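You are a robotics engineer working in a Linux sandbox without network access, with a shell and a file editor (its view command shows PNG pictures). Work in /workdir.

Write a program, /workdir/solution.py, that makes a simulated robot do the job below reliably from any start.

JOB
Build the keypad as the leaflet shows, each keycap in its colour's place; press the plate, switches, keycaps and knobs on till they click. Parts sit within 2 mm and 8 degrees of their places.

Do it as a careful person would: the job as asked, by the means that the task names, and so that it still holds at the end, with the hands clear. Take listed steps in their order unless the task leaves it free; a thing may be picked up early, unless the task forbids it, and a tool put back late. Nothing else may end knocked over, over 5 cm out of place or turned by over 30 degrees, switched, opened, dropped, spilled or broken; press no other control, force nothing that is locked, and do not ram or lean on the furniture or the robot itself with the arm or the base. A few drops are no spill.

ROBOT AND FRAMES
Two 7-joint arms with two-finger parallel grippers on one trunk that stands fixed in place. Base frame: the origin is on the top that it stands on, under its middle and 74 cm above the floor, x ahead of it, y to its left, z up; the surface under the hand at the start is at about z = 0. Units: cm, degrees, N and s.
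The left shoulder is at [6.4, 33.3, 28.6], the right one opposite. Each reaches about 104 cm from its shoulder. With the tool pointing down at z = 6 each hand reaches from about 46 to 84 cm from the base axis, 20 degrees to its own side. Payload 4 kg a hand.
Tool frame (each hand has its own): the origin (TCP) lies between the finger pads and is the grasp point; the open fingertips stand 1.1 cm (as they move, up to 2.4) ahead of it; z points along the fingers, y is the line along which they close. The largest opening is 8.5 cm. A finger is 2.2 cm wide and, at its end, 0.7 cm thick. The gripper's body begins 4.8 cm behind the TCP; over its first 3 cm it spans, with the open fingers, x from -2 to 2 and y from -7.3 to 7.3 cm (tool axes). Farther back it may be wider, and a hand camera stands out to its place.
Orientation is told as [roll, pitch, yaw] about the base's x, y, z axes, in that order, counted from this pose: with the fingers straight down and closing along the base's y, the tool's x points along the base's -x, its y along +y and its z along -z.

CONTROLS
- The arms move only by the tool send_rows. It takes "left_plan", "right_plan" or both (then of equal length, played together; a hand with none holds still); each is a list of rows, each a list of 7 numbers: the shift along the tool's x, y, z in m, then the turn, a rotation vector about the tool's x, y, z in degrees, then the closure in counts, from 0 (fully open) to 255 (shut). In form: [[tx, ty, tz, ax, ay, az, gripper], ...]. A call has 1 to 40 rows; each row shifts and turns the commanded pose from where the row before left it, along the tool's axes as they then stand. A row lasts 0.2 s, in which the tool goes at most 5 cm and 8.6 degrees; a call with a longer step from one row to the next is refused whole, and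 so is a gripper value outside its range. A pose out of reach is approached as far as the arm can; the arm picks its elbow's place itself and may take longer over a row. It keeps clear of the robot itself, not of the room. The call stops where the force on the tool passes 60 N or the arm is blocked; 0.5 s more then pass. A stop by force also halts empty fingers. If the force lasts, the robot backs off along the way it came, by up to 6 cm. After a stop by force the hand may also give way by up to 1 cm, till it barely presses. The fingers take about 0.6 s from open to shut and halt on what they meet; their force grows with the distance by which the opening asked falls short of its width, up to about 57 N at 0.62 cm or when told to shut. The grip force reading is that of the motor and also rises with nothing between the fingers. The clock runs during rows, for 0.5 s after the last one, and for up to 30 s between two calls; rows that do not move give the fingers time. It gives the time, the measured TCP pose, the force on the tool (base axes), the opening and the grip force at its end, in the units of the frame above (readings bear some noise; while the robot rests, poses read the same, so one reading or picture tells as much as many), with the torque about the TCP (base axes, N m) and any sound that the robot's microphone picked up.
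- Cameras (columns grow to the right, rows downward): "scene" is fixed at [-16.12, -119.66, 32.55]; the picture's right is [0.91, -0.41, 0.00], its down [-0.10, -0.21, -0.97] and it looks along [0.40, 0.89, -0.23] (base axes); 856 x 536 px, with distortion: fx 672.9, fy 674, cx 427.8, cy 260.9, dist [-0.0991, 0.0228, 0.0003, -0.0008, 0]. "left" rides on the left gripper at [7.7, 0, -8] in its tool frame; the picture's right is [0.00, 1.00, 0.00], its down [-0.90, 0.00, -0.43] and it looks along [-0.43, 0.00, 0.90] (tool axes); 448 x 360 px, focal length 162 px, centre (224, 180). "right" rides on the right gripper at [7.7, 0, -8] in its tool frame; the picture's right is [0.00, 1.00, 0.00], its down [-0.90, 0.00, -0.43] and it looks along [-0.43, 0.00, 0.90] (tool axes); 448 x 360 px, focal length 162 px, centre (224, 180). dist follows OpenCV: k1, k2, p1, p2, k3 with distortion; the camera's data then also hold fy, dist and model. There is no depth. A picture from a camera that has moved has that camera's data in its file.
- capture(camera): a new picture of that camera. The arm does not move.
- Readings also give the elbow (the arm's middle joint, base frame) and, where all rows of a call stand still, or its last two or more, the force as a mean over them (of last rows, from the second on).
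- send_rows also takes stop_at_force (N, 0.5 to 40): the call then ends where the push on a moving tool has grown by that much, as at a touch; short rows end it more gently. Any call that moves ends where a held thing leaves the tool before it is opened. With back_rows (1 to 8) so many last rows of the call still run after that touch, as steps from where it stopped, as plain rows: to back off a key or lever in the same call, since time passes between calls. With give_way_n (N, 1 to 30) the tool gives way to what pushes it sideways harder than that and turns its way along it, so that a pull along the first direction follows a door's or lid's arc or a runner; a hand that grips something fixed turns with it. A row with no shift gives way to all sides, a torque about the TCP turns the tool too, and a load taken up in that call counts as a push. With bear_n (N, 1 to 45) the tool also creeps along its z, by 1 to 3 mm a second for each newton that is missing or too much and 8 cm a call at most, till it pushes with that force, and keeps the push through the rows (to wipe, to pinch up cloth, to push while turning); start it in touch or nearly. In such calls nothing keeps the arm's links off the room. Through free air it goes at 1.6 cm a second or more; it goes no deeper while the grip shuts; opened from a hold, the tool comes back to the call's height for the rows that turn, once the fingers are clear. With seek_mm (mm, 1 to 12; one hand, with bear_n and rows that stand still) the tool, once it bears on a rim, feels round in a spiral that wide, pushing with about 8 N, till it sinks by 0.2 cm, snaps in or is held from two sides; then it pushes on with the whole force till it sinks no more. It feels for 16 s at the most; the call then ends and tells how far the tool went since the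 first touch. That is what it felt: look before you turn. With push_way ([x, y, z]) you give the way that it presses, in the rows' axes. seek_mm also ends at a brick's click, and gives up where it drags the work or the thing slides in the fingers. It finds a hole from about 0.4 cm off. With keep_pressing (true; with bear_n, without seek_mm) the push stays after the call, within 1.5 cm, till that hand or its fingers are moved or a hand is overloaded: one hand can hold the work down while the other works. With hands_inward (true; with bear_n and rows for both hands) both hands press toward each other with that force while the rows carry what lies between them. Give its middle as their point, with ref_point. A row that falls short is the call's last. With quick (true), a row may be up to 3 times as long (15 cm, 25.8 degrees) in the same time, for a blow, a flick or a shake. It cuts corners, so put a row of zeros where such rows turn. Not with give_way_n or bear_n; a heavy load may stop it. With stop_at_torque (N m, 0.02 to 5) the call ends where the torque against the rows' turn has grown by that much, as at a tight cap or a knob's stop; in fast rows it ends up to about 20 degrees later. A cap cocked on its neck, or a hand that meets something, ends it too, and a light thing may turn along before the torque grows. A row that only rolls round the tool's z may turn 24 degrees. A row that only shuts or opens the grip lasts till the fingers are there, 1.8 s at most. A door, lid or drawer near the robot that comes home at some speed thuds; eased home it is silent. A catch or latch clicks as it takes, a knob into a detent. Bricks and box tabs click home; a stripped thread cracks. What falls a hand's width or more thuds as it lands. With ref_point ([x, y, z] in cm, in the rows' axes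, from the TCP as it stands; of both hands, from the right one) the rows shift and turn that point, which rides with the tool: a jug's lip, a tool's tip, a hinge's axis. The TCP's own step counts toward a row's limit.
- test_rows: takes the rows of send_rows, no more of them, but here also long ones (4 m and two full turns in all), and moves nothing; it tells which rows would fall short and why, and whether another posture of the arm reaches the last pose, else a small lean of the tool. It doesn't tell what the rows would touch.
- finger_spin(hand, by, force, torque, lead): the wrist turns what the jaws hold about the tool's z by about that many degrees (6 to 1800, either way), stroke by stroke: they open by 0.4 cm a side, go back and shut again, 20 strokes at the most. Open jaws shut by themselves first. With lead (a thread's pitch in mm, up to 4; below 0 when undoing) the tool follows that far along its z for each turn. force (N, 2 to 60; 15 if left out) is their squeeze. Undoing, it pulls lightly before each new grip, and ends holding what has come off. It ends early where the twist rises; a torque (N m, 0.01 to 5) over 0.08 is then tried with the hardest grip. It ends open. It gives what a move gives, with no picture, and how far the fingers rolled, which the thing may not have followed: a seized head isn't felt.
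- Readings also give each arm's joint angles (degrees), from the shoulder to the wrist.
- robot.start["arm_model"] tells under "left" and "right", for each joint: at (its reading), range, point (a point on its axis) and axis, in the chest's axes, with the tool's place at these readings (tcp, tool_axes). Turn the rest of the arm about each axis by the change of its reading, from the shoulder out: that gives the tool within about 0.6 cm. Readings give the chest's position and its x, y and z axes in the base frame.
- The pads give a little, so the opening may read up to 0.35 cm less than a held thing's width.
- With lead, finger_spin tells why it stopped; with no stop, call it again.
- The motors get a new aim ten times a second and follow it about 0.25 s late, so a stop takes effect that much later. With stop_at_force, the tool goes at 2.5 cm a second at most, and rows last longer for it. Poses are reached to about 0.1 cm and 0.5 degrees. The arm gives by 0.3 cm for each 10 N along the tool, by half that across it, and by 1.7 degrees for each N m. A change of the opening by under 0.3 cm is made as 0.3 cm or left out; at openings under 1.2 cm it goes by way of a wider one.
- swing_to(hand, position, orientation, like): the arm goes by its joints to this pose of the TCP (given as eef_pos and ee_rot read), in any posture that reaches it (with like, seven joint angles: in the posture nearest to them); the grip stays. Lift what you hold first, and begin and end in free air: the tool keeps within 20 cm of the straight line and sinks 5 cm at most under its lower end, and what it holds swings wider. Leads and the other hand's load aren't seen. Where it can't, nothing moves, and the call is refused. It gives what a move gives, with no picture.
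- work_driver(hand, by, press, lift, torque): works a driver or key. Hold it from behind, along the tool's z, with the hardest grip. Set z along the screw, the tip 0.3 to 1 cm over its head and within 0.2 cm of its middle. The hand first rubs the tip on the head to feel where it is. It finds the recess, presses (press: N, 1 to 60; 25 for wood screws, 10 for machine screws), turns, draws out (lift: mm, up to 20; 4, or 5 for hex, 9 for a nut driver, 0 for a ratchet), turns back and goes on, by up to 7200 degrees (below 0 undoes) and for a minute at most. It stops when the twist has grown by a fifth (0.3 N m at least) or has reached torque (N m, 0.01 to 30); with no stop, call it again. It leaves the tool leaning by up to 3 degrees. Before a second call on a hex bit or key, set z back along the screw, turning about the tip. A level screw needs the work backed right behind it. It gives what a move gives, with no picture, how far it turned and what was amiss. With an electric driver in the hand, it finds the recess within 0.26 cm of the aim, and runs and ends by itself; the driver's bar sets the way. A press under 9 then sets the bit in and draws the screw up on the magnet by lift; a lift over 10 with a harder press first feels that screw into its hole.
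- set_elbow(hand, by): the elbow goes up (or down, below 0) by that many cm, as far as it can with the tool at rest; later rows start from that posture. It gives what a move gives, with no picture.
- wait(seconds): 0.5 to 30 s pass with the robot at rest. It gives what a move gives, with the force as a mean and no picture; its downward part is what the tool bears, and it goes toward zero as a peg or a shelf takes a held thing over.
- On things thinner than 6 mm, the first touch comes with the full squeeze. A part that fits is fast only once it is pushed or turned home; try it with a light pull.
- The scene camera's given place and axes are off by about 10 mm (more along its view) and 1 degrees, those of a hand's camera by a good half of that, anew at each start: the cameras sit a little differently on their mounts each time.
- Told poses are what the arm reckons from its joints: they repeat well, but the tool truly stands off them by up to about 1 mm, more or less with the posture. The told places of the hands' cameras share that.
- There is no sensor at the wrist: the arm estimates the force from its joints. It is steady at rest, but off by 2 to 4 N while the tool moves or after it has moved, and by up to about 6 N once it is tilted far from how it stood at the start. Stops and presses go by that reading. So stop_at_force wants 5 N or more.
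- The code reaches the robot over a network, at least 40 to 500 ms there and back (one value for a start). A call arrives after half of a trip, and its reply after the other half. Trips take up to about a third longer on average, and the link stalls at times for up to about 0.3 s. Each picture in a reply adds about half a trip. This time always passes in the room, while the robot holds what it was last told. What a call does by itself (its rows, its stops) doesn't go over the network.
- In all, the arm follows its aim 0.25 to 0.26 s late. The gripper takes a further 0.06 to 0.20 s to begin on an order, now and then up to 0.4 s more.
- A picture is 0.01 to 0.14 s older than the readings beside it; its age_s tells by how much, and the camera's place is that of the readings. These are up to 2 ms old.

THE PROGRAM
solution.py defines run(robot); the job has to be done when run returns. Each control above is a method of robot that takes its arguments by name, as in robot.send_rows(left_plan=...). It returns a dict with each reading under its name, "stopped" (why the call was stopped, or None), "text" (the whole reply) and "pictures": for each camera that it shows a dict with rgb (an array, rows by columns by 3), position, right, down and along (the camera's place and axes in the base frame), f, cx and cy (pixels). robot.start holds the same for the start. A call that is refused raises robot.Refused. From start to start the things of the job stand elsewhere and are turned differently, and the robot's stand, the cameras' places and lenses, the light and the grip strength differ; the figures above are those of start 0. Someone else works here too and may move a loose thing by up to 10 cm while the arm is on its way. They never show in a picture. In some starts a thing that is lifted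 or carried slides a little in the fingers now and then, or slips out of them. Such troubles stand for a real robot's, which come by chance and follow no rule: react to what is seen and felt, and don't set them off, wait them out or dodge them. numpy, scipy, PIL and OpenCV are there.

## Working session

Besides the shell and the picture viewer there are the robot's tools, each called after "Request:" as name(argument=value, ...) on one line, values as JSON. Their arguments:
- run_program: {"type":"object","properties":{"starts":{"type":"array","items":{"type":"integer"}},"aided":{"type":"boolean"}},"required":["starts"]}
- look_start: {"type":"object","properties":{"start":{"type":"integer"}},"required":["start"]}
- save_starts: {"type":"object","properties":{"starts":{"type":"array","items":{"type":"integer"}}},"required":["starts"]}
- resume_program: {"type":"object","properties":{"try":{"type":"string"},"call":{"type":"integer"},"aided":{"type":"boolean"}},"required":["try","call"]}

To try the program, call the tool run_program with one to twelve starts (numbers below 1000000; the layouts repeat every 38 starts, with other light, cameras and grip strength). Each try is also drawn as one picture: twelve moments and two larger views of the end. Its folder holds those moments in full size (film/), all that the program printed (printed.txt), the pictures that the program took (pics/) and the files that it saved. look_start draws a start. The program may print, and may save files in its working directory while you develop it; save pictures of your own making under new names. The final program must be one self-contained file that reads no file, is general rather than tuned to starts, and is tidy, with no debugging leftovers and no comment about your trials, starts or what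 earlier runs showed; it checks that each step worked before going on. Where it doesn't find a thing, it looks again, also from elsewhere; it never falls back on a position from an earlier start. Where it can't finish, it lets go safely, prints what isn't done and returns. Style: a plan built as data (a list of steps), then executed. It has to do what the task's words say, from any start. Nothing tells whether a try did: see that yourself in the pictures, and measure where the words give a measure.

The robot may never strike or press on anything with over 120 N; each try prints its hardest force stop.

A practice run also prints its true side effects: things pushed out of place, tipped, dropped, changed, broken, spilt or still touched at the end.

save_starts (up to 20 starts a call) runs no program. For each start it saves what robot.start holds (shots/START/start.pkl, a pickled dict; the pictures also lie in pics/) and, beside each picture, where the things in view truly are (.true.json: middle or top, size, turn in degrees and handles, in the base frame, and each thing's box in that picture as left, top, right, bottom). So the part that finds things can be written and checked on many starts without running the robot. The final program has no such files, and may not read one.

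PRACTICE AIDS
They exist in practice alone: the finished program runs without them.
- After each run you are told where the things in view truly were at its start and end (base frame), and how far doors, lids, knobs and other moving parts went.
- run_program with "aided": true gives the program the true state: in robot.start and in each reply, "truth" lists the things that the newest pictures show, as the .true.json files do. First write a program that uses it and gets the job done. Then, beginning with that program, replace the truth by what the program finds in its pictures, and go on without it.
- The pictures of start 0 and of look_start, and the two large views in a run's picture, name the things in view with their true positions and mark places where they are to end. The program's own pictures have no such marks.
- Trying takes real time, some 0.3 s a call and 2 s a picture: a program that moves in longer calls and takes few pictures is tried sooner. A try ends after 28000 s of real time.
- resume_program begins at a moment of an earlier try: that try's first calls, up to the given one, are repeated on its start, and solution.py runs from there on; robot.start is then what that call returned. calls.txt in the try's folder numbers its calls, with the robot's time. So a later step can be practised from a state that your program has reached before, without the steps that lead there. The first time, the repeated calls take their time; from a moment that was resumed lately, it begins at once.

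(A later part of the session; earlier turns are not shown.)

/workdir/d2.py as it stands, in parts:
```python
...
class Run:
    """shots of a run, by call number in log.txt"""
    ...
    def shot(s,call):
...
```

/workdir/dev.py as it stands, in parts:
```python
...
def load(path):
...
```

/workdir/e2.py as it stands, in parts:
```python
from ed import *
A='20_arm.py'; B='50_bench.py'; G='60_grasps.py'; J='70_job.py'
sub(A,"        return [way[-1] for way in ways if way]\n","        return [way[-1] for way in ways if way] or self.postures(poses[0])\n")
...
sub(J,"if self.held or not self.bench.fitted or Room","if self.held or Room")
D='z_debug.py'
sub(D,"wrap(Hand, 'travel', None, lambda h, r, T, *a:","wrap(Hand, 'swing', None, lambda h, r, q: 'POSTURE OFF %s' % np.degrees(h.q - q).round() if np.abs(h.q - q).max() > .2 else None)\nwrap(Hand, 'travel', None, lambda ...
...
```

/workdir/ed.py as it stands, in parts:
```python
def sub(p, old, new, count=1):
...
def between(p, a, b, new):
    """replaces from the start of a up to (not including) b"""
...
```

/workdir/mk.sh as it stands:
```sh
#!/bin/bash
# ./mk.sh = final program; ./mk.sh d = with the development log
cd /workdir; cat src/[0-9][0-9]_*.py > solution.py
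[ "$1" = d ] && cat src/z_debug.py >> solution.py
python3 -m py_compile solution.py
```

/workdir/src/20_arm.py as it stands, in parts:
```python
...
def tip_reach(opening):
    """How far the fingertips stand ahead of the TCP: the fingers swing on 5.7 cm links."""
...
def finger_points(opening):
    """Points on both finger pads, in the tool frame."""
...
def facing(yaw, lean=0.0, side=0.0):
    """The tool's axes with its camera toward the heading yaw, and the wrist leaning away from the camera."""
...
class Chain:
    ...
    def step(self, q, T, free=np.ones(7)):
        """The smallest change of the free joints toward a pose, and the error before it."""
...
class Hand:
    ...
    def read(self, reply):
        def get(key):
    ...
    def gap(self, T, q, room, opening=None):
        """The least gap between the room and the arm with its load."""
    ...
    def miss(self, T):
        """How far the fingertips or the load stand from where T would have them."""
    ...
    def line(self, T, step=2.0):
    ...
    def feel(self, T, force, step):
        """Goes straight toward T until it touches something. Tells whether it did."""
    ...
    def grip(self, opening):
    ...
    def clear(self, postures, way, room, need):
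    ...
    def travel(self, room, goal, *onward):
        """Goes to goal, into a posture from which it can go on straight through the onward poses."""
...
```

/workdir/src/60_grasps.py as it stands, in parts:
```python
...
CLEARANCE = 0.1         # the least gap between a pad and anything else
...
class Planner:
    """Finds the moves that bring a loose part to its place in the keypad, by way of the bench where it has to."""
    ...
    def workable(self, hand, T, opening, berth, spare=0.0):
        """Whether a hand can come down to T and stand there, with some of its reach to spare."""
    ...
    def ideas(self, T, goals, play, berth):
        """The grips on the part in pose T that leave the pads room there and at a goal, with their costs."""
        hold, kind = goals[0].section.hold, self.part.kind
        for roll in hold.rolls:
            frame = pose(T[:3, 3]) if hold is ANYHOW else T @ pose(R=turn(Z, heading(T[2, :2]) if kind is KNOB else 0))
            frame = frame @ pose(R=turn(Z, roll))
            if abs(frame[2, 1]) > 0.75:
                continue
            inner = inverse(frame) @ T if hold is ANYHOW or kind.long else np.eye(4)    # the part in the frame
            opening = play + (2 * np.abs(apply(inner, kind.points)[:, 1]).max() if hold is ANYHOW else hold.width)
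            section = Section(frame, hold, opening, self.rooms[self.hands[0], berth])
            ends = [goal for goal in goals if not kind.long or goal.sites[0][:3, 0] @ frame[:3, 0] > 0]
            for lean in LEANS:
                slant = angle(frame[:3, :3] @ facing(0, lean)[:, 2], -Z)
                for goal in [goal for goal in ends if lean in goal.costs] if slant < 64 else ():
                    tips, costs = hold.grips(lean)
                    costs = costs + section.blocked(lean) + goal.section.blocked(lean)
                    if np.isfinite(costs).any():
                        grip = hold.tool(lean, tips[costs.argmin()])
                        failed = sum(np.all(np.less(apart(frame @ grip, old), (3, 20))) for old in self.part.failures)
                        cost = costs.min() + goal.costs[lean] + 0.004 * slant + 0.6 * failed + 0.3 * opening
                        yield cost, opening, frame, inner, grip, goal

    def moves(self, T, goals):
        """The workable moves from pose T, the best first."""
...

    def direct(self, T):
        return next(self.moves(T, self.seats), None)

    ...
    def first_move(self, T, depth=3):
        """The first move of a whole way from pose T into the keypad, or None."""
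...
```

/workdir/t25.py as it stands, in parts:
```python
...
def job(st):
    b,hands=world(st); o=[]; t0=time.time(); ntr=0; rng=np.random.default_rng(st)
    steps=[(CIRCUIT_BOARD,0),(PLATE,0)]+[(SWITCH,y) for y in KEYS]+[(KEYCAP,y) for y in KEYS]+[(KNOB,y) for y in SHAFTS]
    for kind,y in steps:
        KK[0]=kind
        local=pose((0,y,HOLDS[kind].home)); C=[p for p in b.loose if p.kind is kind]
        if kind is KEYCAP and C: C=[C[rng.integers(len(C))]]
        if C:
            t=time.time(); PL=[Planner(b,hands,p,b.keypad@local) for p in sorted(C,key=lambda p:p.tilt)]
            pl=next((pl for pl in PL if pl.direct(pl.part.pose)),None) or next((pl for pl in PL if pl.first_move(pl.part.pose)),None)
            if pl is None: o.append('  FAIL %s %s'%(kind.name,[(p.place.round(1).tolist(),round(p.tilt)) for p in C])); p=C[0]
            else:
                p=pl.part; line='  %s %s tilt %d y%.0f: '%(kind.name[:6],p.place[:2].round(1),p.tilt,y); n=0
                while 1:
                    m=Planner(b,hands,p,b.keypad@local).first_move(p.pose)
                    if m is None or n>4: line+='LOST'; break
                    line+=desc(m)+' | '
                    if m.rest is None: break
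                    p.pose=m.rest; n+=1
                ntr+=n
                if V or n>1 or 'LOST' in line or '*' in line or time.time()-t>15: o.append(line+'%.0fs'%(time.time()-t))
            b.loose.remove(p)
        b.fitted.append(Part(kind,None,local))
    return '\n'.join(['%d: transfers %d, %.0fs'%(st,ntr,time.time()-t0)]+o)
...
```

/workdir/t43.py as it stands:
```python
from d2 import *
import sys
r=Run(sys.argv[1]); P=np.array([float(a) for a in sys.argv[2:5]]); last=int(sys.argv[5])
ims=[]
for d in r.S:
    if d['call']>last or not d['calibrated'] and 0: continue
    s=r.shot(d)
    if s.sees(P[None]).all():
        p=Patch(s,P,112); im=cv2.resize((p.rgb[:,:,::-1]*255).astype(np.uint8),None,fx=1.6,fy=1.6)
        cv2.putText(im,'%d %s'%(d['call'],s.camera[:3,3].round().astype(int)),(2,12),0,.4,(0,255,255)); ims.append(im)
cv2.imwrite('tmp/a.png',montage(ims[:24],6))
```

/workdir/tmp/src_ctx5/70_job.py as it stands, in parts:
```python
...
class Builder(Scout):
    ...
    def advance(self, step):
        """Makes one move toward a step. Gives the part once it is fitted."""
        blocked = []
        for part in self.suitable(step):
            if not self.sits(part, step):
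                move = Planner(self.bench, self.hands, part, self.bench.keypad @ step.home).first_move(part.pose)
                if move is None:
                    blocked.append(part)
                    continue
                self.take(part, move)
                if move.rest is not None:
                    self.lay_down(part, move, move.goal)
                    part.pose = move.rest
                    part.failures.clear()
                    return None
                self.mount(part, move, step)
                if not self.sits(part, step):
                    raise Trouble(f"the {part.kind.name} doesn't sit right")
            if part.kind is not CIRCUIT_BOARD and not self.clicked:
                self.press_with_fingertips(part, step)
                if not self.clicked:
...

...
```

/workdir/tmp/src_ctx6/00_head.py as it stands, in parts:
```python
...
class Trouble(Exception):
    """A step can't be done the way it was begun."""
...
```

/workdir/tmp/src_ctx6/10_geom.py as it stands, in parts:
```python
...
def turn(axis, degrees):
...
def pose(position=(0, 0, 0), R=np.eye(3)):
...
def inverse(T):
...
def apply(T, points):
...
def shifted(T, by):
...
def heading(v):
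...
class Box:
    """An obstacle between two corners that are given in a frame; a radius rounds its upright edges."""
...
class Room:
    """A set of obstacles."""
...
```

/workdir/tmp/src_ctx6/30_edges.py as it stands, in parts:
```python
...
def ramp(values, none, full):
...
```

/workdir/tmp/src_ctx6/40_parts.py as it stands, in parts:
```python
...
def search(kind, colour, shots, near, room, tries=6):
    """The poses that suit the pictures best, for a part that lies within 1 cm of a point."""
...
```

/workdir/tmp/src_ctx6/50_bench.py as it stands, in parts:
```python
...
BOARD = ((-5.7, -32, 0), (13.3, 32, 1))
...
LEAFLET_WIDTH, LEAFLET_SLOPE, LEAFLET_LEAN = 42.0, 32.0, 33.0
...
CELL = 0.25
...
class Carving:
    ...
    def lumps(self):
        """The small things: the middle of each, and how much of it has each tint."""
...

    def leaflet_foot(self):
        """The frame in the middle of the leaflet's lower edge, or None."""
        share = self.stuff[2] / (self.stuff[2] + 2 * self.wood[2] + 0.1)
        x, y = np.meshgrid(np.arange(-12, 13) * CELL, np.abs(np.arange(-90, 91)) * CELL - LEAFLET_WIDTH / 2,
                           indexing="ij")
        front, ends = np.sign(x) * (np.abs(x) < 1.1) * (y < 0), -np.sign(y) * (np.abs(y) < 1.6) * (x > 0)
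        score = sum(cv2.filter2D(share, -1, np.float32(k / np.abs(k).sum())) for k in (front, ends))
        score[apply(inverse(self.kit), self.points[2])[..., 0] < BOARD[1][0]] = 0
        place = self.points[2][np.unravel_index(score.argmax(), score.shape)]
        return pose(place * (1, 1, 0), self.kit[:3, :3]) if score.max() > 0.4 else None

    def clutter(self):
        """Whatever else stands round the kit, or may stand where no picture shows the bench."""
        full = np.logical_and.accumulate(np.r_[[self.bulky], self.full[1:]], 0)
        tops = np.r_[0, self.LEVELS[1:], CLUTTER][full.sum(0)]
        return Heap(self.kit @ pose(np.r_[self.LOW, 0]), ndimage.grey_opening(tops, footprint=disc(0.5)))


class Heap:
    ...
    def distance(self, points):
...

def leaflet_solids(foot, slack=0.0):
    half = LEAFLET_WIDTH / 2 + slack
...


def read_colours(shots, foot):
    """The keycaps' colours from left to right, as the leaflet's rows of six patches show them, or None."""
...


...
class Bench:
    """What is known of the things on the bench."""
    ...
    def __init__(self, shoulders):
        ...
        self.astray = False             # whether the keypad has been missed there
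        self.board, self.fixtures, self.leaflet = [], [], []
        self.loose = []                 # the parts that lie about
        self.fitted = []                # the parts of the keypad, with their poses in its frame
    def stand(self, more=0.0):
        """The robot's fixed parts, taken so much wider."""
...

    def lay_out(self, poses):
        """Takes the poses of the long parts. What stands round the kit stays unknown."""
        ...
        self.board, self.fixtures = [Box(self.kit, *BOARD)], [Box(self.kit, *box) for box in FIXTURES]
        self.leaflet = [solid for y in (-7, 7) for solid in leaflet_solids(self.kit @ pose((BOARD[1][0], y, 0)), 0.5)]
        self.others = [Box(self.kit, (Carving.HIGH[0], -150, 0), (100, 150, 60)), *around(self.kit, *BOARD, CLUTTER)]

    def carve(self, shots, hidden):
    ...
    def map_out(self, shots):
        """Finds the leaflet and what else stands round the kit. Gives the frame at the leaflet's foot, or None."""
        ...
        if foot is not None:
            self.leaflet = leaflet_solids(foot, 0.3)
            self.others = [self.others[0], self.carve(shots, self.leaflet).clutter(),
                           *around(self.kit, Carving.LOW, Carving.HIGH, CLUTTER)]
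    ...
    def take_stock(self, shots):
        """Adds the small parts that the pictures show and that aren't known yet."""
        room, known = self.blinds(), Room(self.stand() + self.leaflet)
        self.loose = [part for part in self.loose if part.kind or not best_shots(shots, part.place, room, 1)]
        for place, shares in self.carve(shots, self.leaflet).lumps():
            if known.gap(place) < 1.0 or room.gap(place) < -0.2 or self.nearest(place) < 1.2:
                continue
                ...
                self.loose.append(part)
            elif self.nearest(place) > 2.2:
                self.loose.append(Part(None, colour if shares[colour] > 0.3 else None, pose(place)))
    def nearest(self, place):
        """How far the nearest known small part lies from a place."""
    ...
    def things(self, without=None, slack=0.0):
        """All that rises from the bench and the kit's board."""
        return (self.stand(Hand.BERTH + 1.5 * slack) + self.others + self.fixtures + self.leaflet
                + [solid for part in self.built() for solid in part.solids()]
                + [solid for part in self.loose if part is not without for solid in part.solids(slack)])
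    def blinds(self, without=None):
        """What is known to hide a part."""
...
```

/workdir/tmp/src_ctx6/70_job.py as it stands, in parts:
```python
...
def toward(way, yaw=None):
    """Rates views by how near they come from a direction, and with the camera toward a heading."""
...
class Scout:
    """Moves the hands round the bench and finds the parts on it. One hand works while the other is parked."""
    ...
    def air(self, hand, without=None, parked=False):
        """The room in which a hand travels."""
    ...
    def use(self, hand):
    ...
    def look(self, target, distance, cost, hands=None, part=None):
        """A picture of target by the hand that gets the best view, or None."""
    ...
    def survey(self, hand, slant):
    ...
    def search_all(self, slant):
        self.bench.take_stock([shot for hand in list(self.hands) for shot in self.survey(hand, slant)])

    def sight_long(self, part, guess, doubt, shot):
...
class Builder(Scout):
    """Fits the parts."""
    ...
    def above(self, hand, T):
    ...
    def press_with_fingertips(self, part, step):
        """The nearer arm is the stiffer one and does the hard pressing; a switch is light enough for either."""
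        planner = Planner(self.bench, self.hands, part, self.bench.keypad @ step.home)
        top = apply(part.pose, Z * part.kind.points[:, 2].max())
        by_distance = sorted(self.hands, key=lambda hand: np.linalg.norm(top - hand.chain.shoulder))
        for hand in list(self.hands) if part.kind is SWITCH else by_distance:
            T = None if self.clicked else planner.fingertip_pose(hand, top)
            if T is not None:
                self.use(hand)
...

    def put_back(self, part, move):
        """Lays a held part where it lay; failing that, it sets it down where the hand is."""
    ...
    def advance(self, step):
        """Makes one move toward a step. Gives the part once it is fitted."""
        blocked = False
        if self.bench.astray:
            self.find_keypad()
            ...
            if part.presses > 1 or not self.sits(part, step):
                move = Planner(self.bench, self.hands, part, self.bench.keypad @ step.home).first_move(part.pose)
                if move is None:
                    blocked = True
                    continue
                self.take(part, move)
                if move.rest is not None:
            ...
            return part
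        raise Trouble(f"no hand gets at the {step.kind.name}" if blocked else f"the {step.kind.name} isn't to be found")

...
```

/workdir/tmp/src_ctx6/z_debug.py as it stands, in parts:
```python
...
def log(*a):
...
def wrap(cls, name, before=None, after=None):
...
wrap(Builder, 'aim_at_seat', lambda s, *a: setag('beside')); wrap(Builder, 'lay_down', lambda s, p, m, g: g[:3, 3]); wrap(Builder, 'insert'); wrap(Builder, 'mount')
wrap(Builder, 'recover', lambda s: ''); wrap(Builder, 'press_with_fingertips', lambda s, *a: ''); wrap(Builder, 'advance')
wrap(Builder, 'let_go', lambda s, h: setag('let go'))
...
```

```bash
cd /workdir && cat > tmp/e.py <<'EOF'
from ed import *
f='50_bench.py'
between(f,'    def leaflet_foot(self):','    def clutter(self):','''    def leaflet_foot(self):
        """The frame in the middle of the leaflet's lower edge, or None."""
        share = self.stuff[2] / (self.stuff[2] + 2 * self.wood[2] + 0.1)
        behind = apply(inverse(self.kit), self.points[2])[..., 0] >= BOARD[1][0]
        offsets = np.stack(np.meshgrid(np.arange(-14, 15) * CELL, np.arange(-92, 93) * CELL, indexing="ij"), -1)
        best, found = 0.4, None
        for yaw in range(-4, 5):
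            x, y = np.moveaxis(offsets @ turn(Z, yaw)[:2, :2], 2, 0)
            y = np.abs(y) - LEAFLET_WIDTH / 2
            front = np.clip(x / CELL, -1, 1) * ramp(np.abs(x), 1.25, 1.0) * (y < 0)
            ends = -np.clip(y / CELL, -1, 1) * ramp(np.abs(y), 1.75, 1.5) * ramp(np.abs(x - 1.6), 1.6, 1.35)
            score = behind * sum(cv2.filter2D(share, -1, np.float32(k / np.abs(k).sum())) for k in (front, ends))
            if score.max() > best:
                place = self.points[2][np.unravel_index(score.argmax(), score.shape)]
                best, found = score.max(), pose(place * (1, 1, 0), self.kit[:3, :3] @ turn(Z, yaw))
        return found

''')
between(f,'def leaflet_solids','def read_colours','')
sub(f,'''        self.board, self.fixtures, self.leaflet = [], [], []
''','''        self.board, self.fixtures = [], []
        self.feet = []                  # the frame at the leaflet's foot, or the outermost places that it may have
''')
sub(f,'''    def lay_out(self, poses):''','''    def leaflet(self, slack=0.0):
        """The wedge on which the leaflet stands."""
        half = LEAFLET_WIDTH / 2 + slack
        return [box for foot in self.feet for box in (
            Box(foot @ pose(R=turn(Y, LEAFLET_LEAN)), (-slack, -half, 0), (10, half, LEAFLET_SLOPE + slack)),
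            Box(foot, (10, -half, 0), (20, half, 15)))]

    def lay_out(self, poses):''')
sub(f,'''        self.leaflet = [solid for y in (-7, 7) for solid in leaflet_solids(self.kit @ pose((BOARD[1][0], y, 0)), 0.5)]
''','''        self.feet = [self.kit @ pose((BOARD[1][0] - 0.2, y, 0)) for y in (-7.5, 7.5)]
''')
sub(f,'''            self.leaflet = leaflet_solids(foot, 0.3)
            self.others = [self.others[0], self.carve(shots, self.leaflet).clutter(),''','''            self.feet = [foot]
            self.others = [self.others[0], self.carve(shots, self.leaflet(0.3)).clutter(),''')
sub(f,'''        room, known = self.blinds(), Room(self.stand() + self.leaflet)
''','''        room, stand, leaflet = self.blinds(), Room(self.stand()), Room(self.leaflet())
''')
sub(f,'''self.carve(shots, self.leaflet).lumps():
            if known.gap(place) < 1.0''','''self.carve(shots, leaflet.things).lumps():
            if stand.gap(place) < 1.0''')
sub(f,'elif self.nearest(place) > 2.2:','elif self.nearest(place) > 2.2 and leaflet.gap(place) > 1.3:')
sub(f,'self.others + self.fixtures + self.leaflet\n','self.others + self.fixtures + self.leaflet(0.3)\n')
sub(f,'self.fixtures + self.leaflet\n','self.fixtures + self.leaflet()\n')
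f='70_job.py'
sub(f,'''        self.bench.take_stock([shot for hand in list(self.hands) for shot in self.survey(hand, slant)])
''','''        """Takes stock of the whole bench, with the nooks at the leaflet's ends."""
        shots = [shot for hand in list(self.hands) for shot in self.survey(hand, slant)]
        for side, x in itertools.product((1, -1), (-0.4, 0)):
            nook = apply(self.bench.feet[0], (3, side * (LEAFLET_WIDTH / 2 + 1.5), 1))
            shots.append(self.look(nook, 16, toward((x, 0.15 * side, 1))))
        self.bench.take_stock([shot for shot in shots if shot])
''')
f='60_grasps.py'
sub(f,'''                        cost = costs.min() + goal.costs[lean] + 0.004 * slant + 0.6 * failed + 0.3 * opening
                        yield cost, opening, frame, inner, grip, goal
''','''                        cost = costs.min() + goal.costs[lean] + 0.004 * slant + 0.6 * failed + 0.3 * opening
                        if failed < 2:
                            yield cost, opening, frame, inner, grip, goal
''')
sub(f,'''    def direct(self, T):''','''    def shove(self):
        """How shut fingertips push the part out into the open: the hand, its first pose and its shift; or None."""
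        place, points = self.part.place, apply(self.part.pose, self.part.kind.points)
        walls = Room(self.bench.things(self.part) + (self.bench.board if place[2] < BOARD[1][2] + 0.3 else []))
        room, options = self.rooms[self.hands[0], self.CARES[1][1]], []
        for yaw in range(0, 360, 15):
            way = turn(Z, yaw) @ X
            free = walls.distance(place + np.linspace(0, 3, 7)[:, None] * way, 3.0)
            if free.min() < min(free[0], 1.0) - 0.1 or free[-1] < 1.3:
                continue
            for roll, lean, side, depth in itertools.product(range(0, 360, 90), (0, -22, 22), (0, -15, 15),
                                                             (0.9, 0.6, 0.35)):
                R = facing(yaw + roll, lean, side)
                tips = (finger_points(0) - Z * tip_reach(0)) @ R.T
                tips[:, 2] += points[:, 2].max() - depth - (lowest := tips[:, 2].min())
                back = (tips[tips[:, 2] < points[:, 2].max()] @ way).max() - ((points - place) @ way).min() + 0.25
                start = place * (1, 1, 0) - back * way
                if room.gap(start + tips + np.linspace(0, 3, 7)[:, None, None] * way) > CLEARANCE:
                    T = pose(start + Z * (points[:, 2].max() - depth - lowest) - R[:, 2] * tip_reach(0), R)
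                    options.append((0.02 * (abs(lean) + abs(side)) - 2 * depth - free[-1], T, 3 * way))
        for (_, T, shift), hand in itertools.product(sorted(options, key=lambda option: option[0]), self.hands):
            if all(self.workable(hand, shifted(T, k * shift), 0.0, self.CARES[1][1], 0.5) for k in (0, 1, 0.5)):
                return hand, T, shift
        return None

    def direct(self, T):''')
f='70_job.py'
sub(f,'''    def put_back(self''','''    def dislodge(self, planner):
        """Pushes a small part that no grasp gets at out into the open. Tells whether there was a way to."""
        part, shove = planner.part, None if planner.part.long else planner.shove()
        part.failures.clear()
        if shove:
            hand, T, shift = shove
            self.use(hand)
            hand.grip(0)
            hand.travel(self.air(hand), self.above(hand, T), T)
            if not hand.feel(T, 6, 0.3) or hand.miss(T) < 0.25:
                hand.feel(shifted(T, shift), 7, 0.3)
                part.pose = shifted(part.pose, (hand.pose - T)[:3, 3] * (0.95, 0.95, 0))
            hand.line(self.above(hand, hand.aim), 1.0)
        return bool(shove)

    def put_back(self''')
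sub(f,'''        blocked = False
''','''        blocked = []
''')
sub(f,'''                move = Planner(self.bench, self.hands, part, self.bench.keypad @ step.home).first_move(part.pose)
                if move is None:
                    blocked = True
                    continue
''','''                planner = Planner(self.bench, self.hands, part, self.bench.keypad @ step.home)
                move = planner.first_move(part.pose)
                if move is None:
                    blocked.append(planner)
                    continue
''')
sub(f,'''        raise Trouble(f"no hand gets at the {step.kind.name}" if''','''        if any(self.dislodge(planner) for planner in blocked):
            return None
        raise Trouble(f"no hand gets at the {step.kind.name}" if''')
sub('z_debug.py',"wrap(Builder, 'recover'","wrap(Builder, 'dislodge', lambda s, p: '', lambda s, r, p: '%s %s' % (r, p.part.place)); wrap(Builder, 'recover'")
EOF
./py tmp/e.py && sed -i 's/b.leaflet=leaflet_solids(pose((35.4,lf\[.centre.\]\[1\],0)),.3)/b.feet=[pose((35.4,lf["centre"][1],0))]/' t25.py && grep -n "leaflet" t25.py && cat > t47.py <<'EOF'
from d2 import *
import re
def bench(name):
    r=Run(name); L=open(r.dir+'/log.txt').read()
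    last=int(re.search(r'(\d+) +[\d.]+ +map_out',L).group(1))
    shots=[r.shot(d) for d in r.S if d['call']<=last][1:]
    for s in shots: s.hand.calibrated=True
    st=pickle.load(open('shots/0/start.pkl','rb'))
    class R: start=st
    sc=Scout(R); b=sc.bench; T={t['name']:t for d in r.S for t in d['truth'][::-1] if d['call']<=last}
    b.lay_out({'case':pose(np.r_[T['keypad case']['centre'][:2],1]),'circuit board':pose(np.r_[T['keypad circuit board']['centre'][:2],2.2]),'plate':pose(np.r_[T['switch plate']['centre'][:2],2.2])})
    foot=b.map_out(shots)
    return r,shots,sc,foot,T
if __name__=='__main__':
  for name in sys.argv[1:]:
    r,shots,sc,foot,T=bench(name); b=sc.bench
    known=Room(b.leaflet()); lf=T.get('keypad leaflet',{})
    print(name,'foot',foot[:2,3],round(heading(foot[:3,0])),lf.get('centre'),lf.get('yaw'),[(p.round(1).tolist(),float(round(known.gap(p),1))) for p,_ in b.carve(shots,b.leaflet()).lumps() if known.gap(p)<1.5])
EOF
./py t47.py 023_start{2,3,5,6,8,11,13,16} 021_start{1,4,7,23}
```

```text
16:    lf=([t for t in T.values() if t['name']=='keypad leaflet']+[{'centre':(0,-43.3+dy)}])[0]
023_start2 foot [ 35.2 -43. ] 0 [45.0, -43.0, 13.3] -90.0 [([38.0, -20.8, 0.6], 1.2)]
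023_start3 foot [ 35.7  -49.75] 0 None None []
023_start5 foot [ 35.45 -44.25] -1 [45.4, -44.5, 13.3] -91.0 []
023_start6 foot [ 35.7 -43. ] -2 [45.5, -43.4, 13.3] -92.0 []
023_start8 foot [ 35.2 -43. ] 0 [45.0, -43.0, 13.3] -90.0 []
023_start11 foot [ 35.45 -48.5 ] 0 [45.4, -48.8, 13.3] -91.0 []
023_start13 foot [ 35.45 -43.25] 1 [45.4, -43.1, 13.3] -89.0 []
023_start16 foot [ 35.45 -45.  ] 0 [45.4, -45.0, 13.3] -90.0 []
021_start1 foot [ 36.2 -45. ] 0 [46.0, -45.0, 13.3] -90.0 []
021_start4 foot [ 35.45 -44.5 ] 0 [45.4, -44.5, 13.3] -91.0 []Traceback (most recent call last):
  File "/workdir/t47.py", line 16, in <module>
    r,shots,sc,foot,T=bench(name); b=sc.bench
                      ~~~~~^^^^^^
  File "/workdir/t47.py", line 11, in bench
    b.lay_out({'case':pose(np.r_[T['keypad case']['centre'][:2],1]),'circuit board':pose(np.r_[T['keypad circuit board']['centre'][:2],2.2]),'plate':pose(np.r_[T['switch plate']['centre'][:2],2.2])})
                                 ~^^^^^^^^^^^^^^^
KeyError: 'keypad case'
```

```bash
cd /workdir && python3 - <<'EOF'
s=open('t25.py').read()
s=s.replace("""            if pl is None: o.append""","""            if pl is None:
                for q in PL:
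                    t1=time.time(); sh=q.shove(); o.append('  shove %s %.0fs'%(sh and (sh[0].name,sh[1][:3,3].round(1),sh[1][:3,2].round(2),sh[2].round(1)),time.time()-t1))
                    if sh: q.part.pose=shifted(q.part.pose,.9*sh[2]); q=Planner(b,hands,q.part,b.keypad@local); pl=q if q.first_move(q.part.pose) else None; break
            if pl is None: o.append""")
open('t25.py','w').write(s)
EOF
time ./py t25.py q 8 2 3 13 20 25
```

```text
8: transfers 8, 101s
  switch [ 13.2 -22.1] tilt 107 y1: l o2.6 [y22 l-7 s0]->[y90 l-32 s0] at [ 28. -20.] rel 82 rest 75 drop 0.0 | r o2.6 [y-90 l10 s0]->[y90 l54 s0] at [ 28. -20.] rel 30 rest 30 drop -0.0 | l o2.6 [y89 l-20 s0]->[y-90 l10 s0] | 18s
  switch [ 13.9 -50.1] tilt 118 y-3: r o2.6 [y-156 l32 s0]->[y90 l13 s0] at [ 18. -60.] rel 136 rest 136 drop 0.0 | r o2.6 [y90 l-1 s0]->[y90 l59 s0] at [ 22. -59.] rel 75 rest 75 drop 0.0 | r o2.6 [y90 l0 s0]->[y90 l44 s0] at [ 22. -59.] rel 30 rest 30 drop -0.0 | r o2.6 [y90 l-1 s0]->[y89 l29 s0] | 32s
  shove ('right', array([ 34.3, -21.2,   3.7]), array([ 0.,  0., -1.]), array([2.6, 1.5, 0. ])) 0s
  keycap [ 24.1 -76.3] tilt 93 y-3: r o2.9 [y103 l-6 s0]->[y90 l0 s0] at [ 22. -72.] rel 100 rest 93 drop 0.0 | r o2.9 [y-90 l-3 s0]->[y-90 l50 s0] at [ 30. -70.] rel 39 rest 0 drop 0.0 | r o2.9 [y-90 l20 s0]->[y89 l20 s0] | 10s
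2: transfers 8, 87s
  switch [ 15.1 -31.8] tilt 107 y-1: l* o2.9 [y0 l-20 s0]->[y90 l-20 s0] at [ 30. -30.] rel 107 rest 107 drop 0.1 | r o2.6 [y34 l-6 s0]->[y-90 l59 s0] at [ 30. -30.] rel 39 rest 30 drop -0.0 | l o2.6 [y-90 l-5 s0]->[y-90 l25 s0] | 16s
  switch [ 38.  -21.2] tilt 136 y-5: r* o3.0 [y-90 l14 s0]->[y89 l14 s0] at [ 32. -16.] rel 136 rest 136 drop 0.1 | l o2.6 [y-161 l-36 s0]->[y-90 l59 s0] at [ 28. -19.] rel 39 rest 30 drop -0.0 | r o2.6 [y-90 l4 s0]->[y89 l35 s0] | 16s
  keycap [ 31.9 -77.5] tilt 180 y-1: r o2.9 [y91 l-20 s0]->[y90 l59 s0] at [ 30. -43.] rel 100 rest 93 drop 0.0 | r o2.9 [y90 l2 s0]->[y90 l55 s0] at [ 30. -43.] rel 39 rest 0 drop 0.0 | r o2.9 [y89 l20 s0]->[y89 l20 s0] | 11s
  knob [ 15. -53.] tilt 90 y-8: r o3.0 [y-179 l45 s0]->[y-90 l-16 s0] at [ 18. -63.] rel 27 rest 0 drop 0.0 | r o3.0 [y-15 l20 s0]->[y89 l20 s0] | 22s
3: transfers 4, 45s
  keycap [ 13.2 -56. ] tilt 180 y3: r o2.9 [y22 l-20 s0]->[y90 l59 s0] at [ 30. -56.] rel 100 rest 93 drop 0.0 | r o2.9 [y90 l-3 s0]->[y90 l50 s0] at [ 30. -56.] rel 39 rest 0 drop 0.0 | r o2.9 [y89 l25 s0]->[y89 l25 s0] | 10s
  keycap [ 17.2 -76. ] tilt 45 y-3: r* o3.6 [y89 l0 s0]->[y89 l0 s0] at [ 18. -72.] rel 45 rest 45 drop 0.1 | r o2.9 [y-21 l-21 s0]->[y89 l25 s0] | 14s
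13: transfers 6, 85s
  switch [ 14.6 -28. ] tilt 118 y-5: r o2.6 [y136 l41 s0]->[y-90 l23 s0] at [ 30. -30.] rel 136 rest 136 drop 0.0 | r o2.6 [y-90 l-36 s0]->[y-90 l59 s0] at [ 30. -30.] rel 39 rest 30 drop -0.0 | r o2.6 [y-90 l-20 s0]->[y89 l10 s0] | 13s
  keycap [ 37.4 -69.2] tilt 180 y5: r o2.9 [y174 l-20 s0]->[y90 l59 s0] at [ 30. -56.] rel 100 rest 93 drop 0.0 | r o2.9 [y90 l-3 s0]->[y90 l50 s0] at [ 30. -56.] rel 39 rest 0 drop 0.0 | r o2.9 [y89 l29 s0]->[y89 l29 s0] | 11s
  keycap [ 32.  -76.3] tilt 0 y-1: r* o3.5 [y90 l0 s0]->[y90 l0 s0] at [ 26. -72.] rel 0 rest 0 drop 0.1 | r o2.9 [y136 l20 s0]->[y89 l20 s0] | 21s
  knob [28.7 -8.8] tilt 90 y-8: r o3.0 [y-86 l-14 s0]->[y-90 l60 s0] at [ 30. -30.] rel 14 rest 0 drop 0.0 | r o3.0 [y-90 l20 s0]->[y89 l20 s0] | 24s
20: transfers 5, 43s
  switch [ 12.4 -29.8] tilt 107 y-1: l o2.1 [y54 l-28 s0]->[y90 l1 s0] at [ 30. -30.] rel 136 rest 136 drop -0.0 | r o2.6 [y-90 l-36 s0]->[y-90 l59 s0] at [ 30. -30.] rel 39 rest 30 drop -0.0 | l o2.6 [y-90 l-5 s0]->[y-90 l25 s0] | 13s
  keycap [ 38.2 -67. ] tilt 180 y5: r o2.9 [y-117 l-20 s0]->[y90 l59 s0] at [ 30. -56.] rel 100 rest 93 drop 0.0 | r o2.9 [y90 l-3 s0]->[y90 l50 s0] at [ 30. -56.] rel 39 rest 0 drop 0.0 | r o2.9 [y89 l29 s0]->[y89 l29 s0] | 9s
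25: transfers 4, 66s
  switch [ 15.  -19.5] tilt 118 y-5: l* o2.8 [y0 l0 s0]->[y89 l0 s0] at [ 28. -19.] rel 118 rest 118 drop 0.1 | l o2.6 [y-6 l63 s0]->[y90 l-14 s0] at [ 28. -19.] rel 39 rest 30 drop 0.0 | r o2.6 [y-90 l4 s0]->[y89 l35 s0] | 16s
  keycap [ 36.2 -67.2] tilt 25 y-1: r* o3.2 [y74 l0 s0]->[y89 l0 s0] at [ 32. -67.] rel 25 rest 25 drop 0.1 | r o2.9 [y-178 l2 s-12]->[y89 l25 s0] | 18s
  knob [ 23.  -10.1] tilt 90 y-8: r o3.0 [y0 l-4 s15]->[y90 l57 s0] at [ 32. -16.] rel 27 rest 0 drop 0.0 | r o3.0 [y89 l20 s0]->[y89 l20 s0] | 16s
real	4m0.776s
user	7m2.855s
sys	0m0.678s
```

```bash
cd /workdir
./mk.sh d
```

```text
(no output)
```

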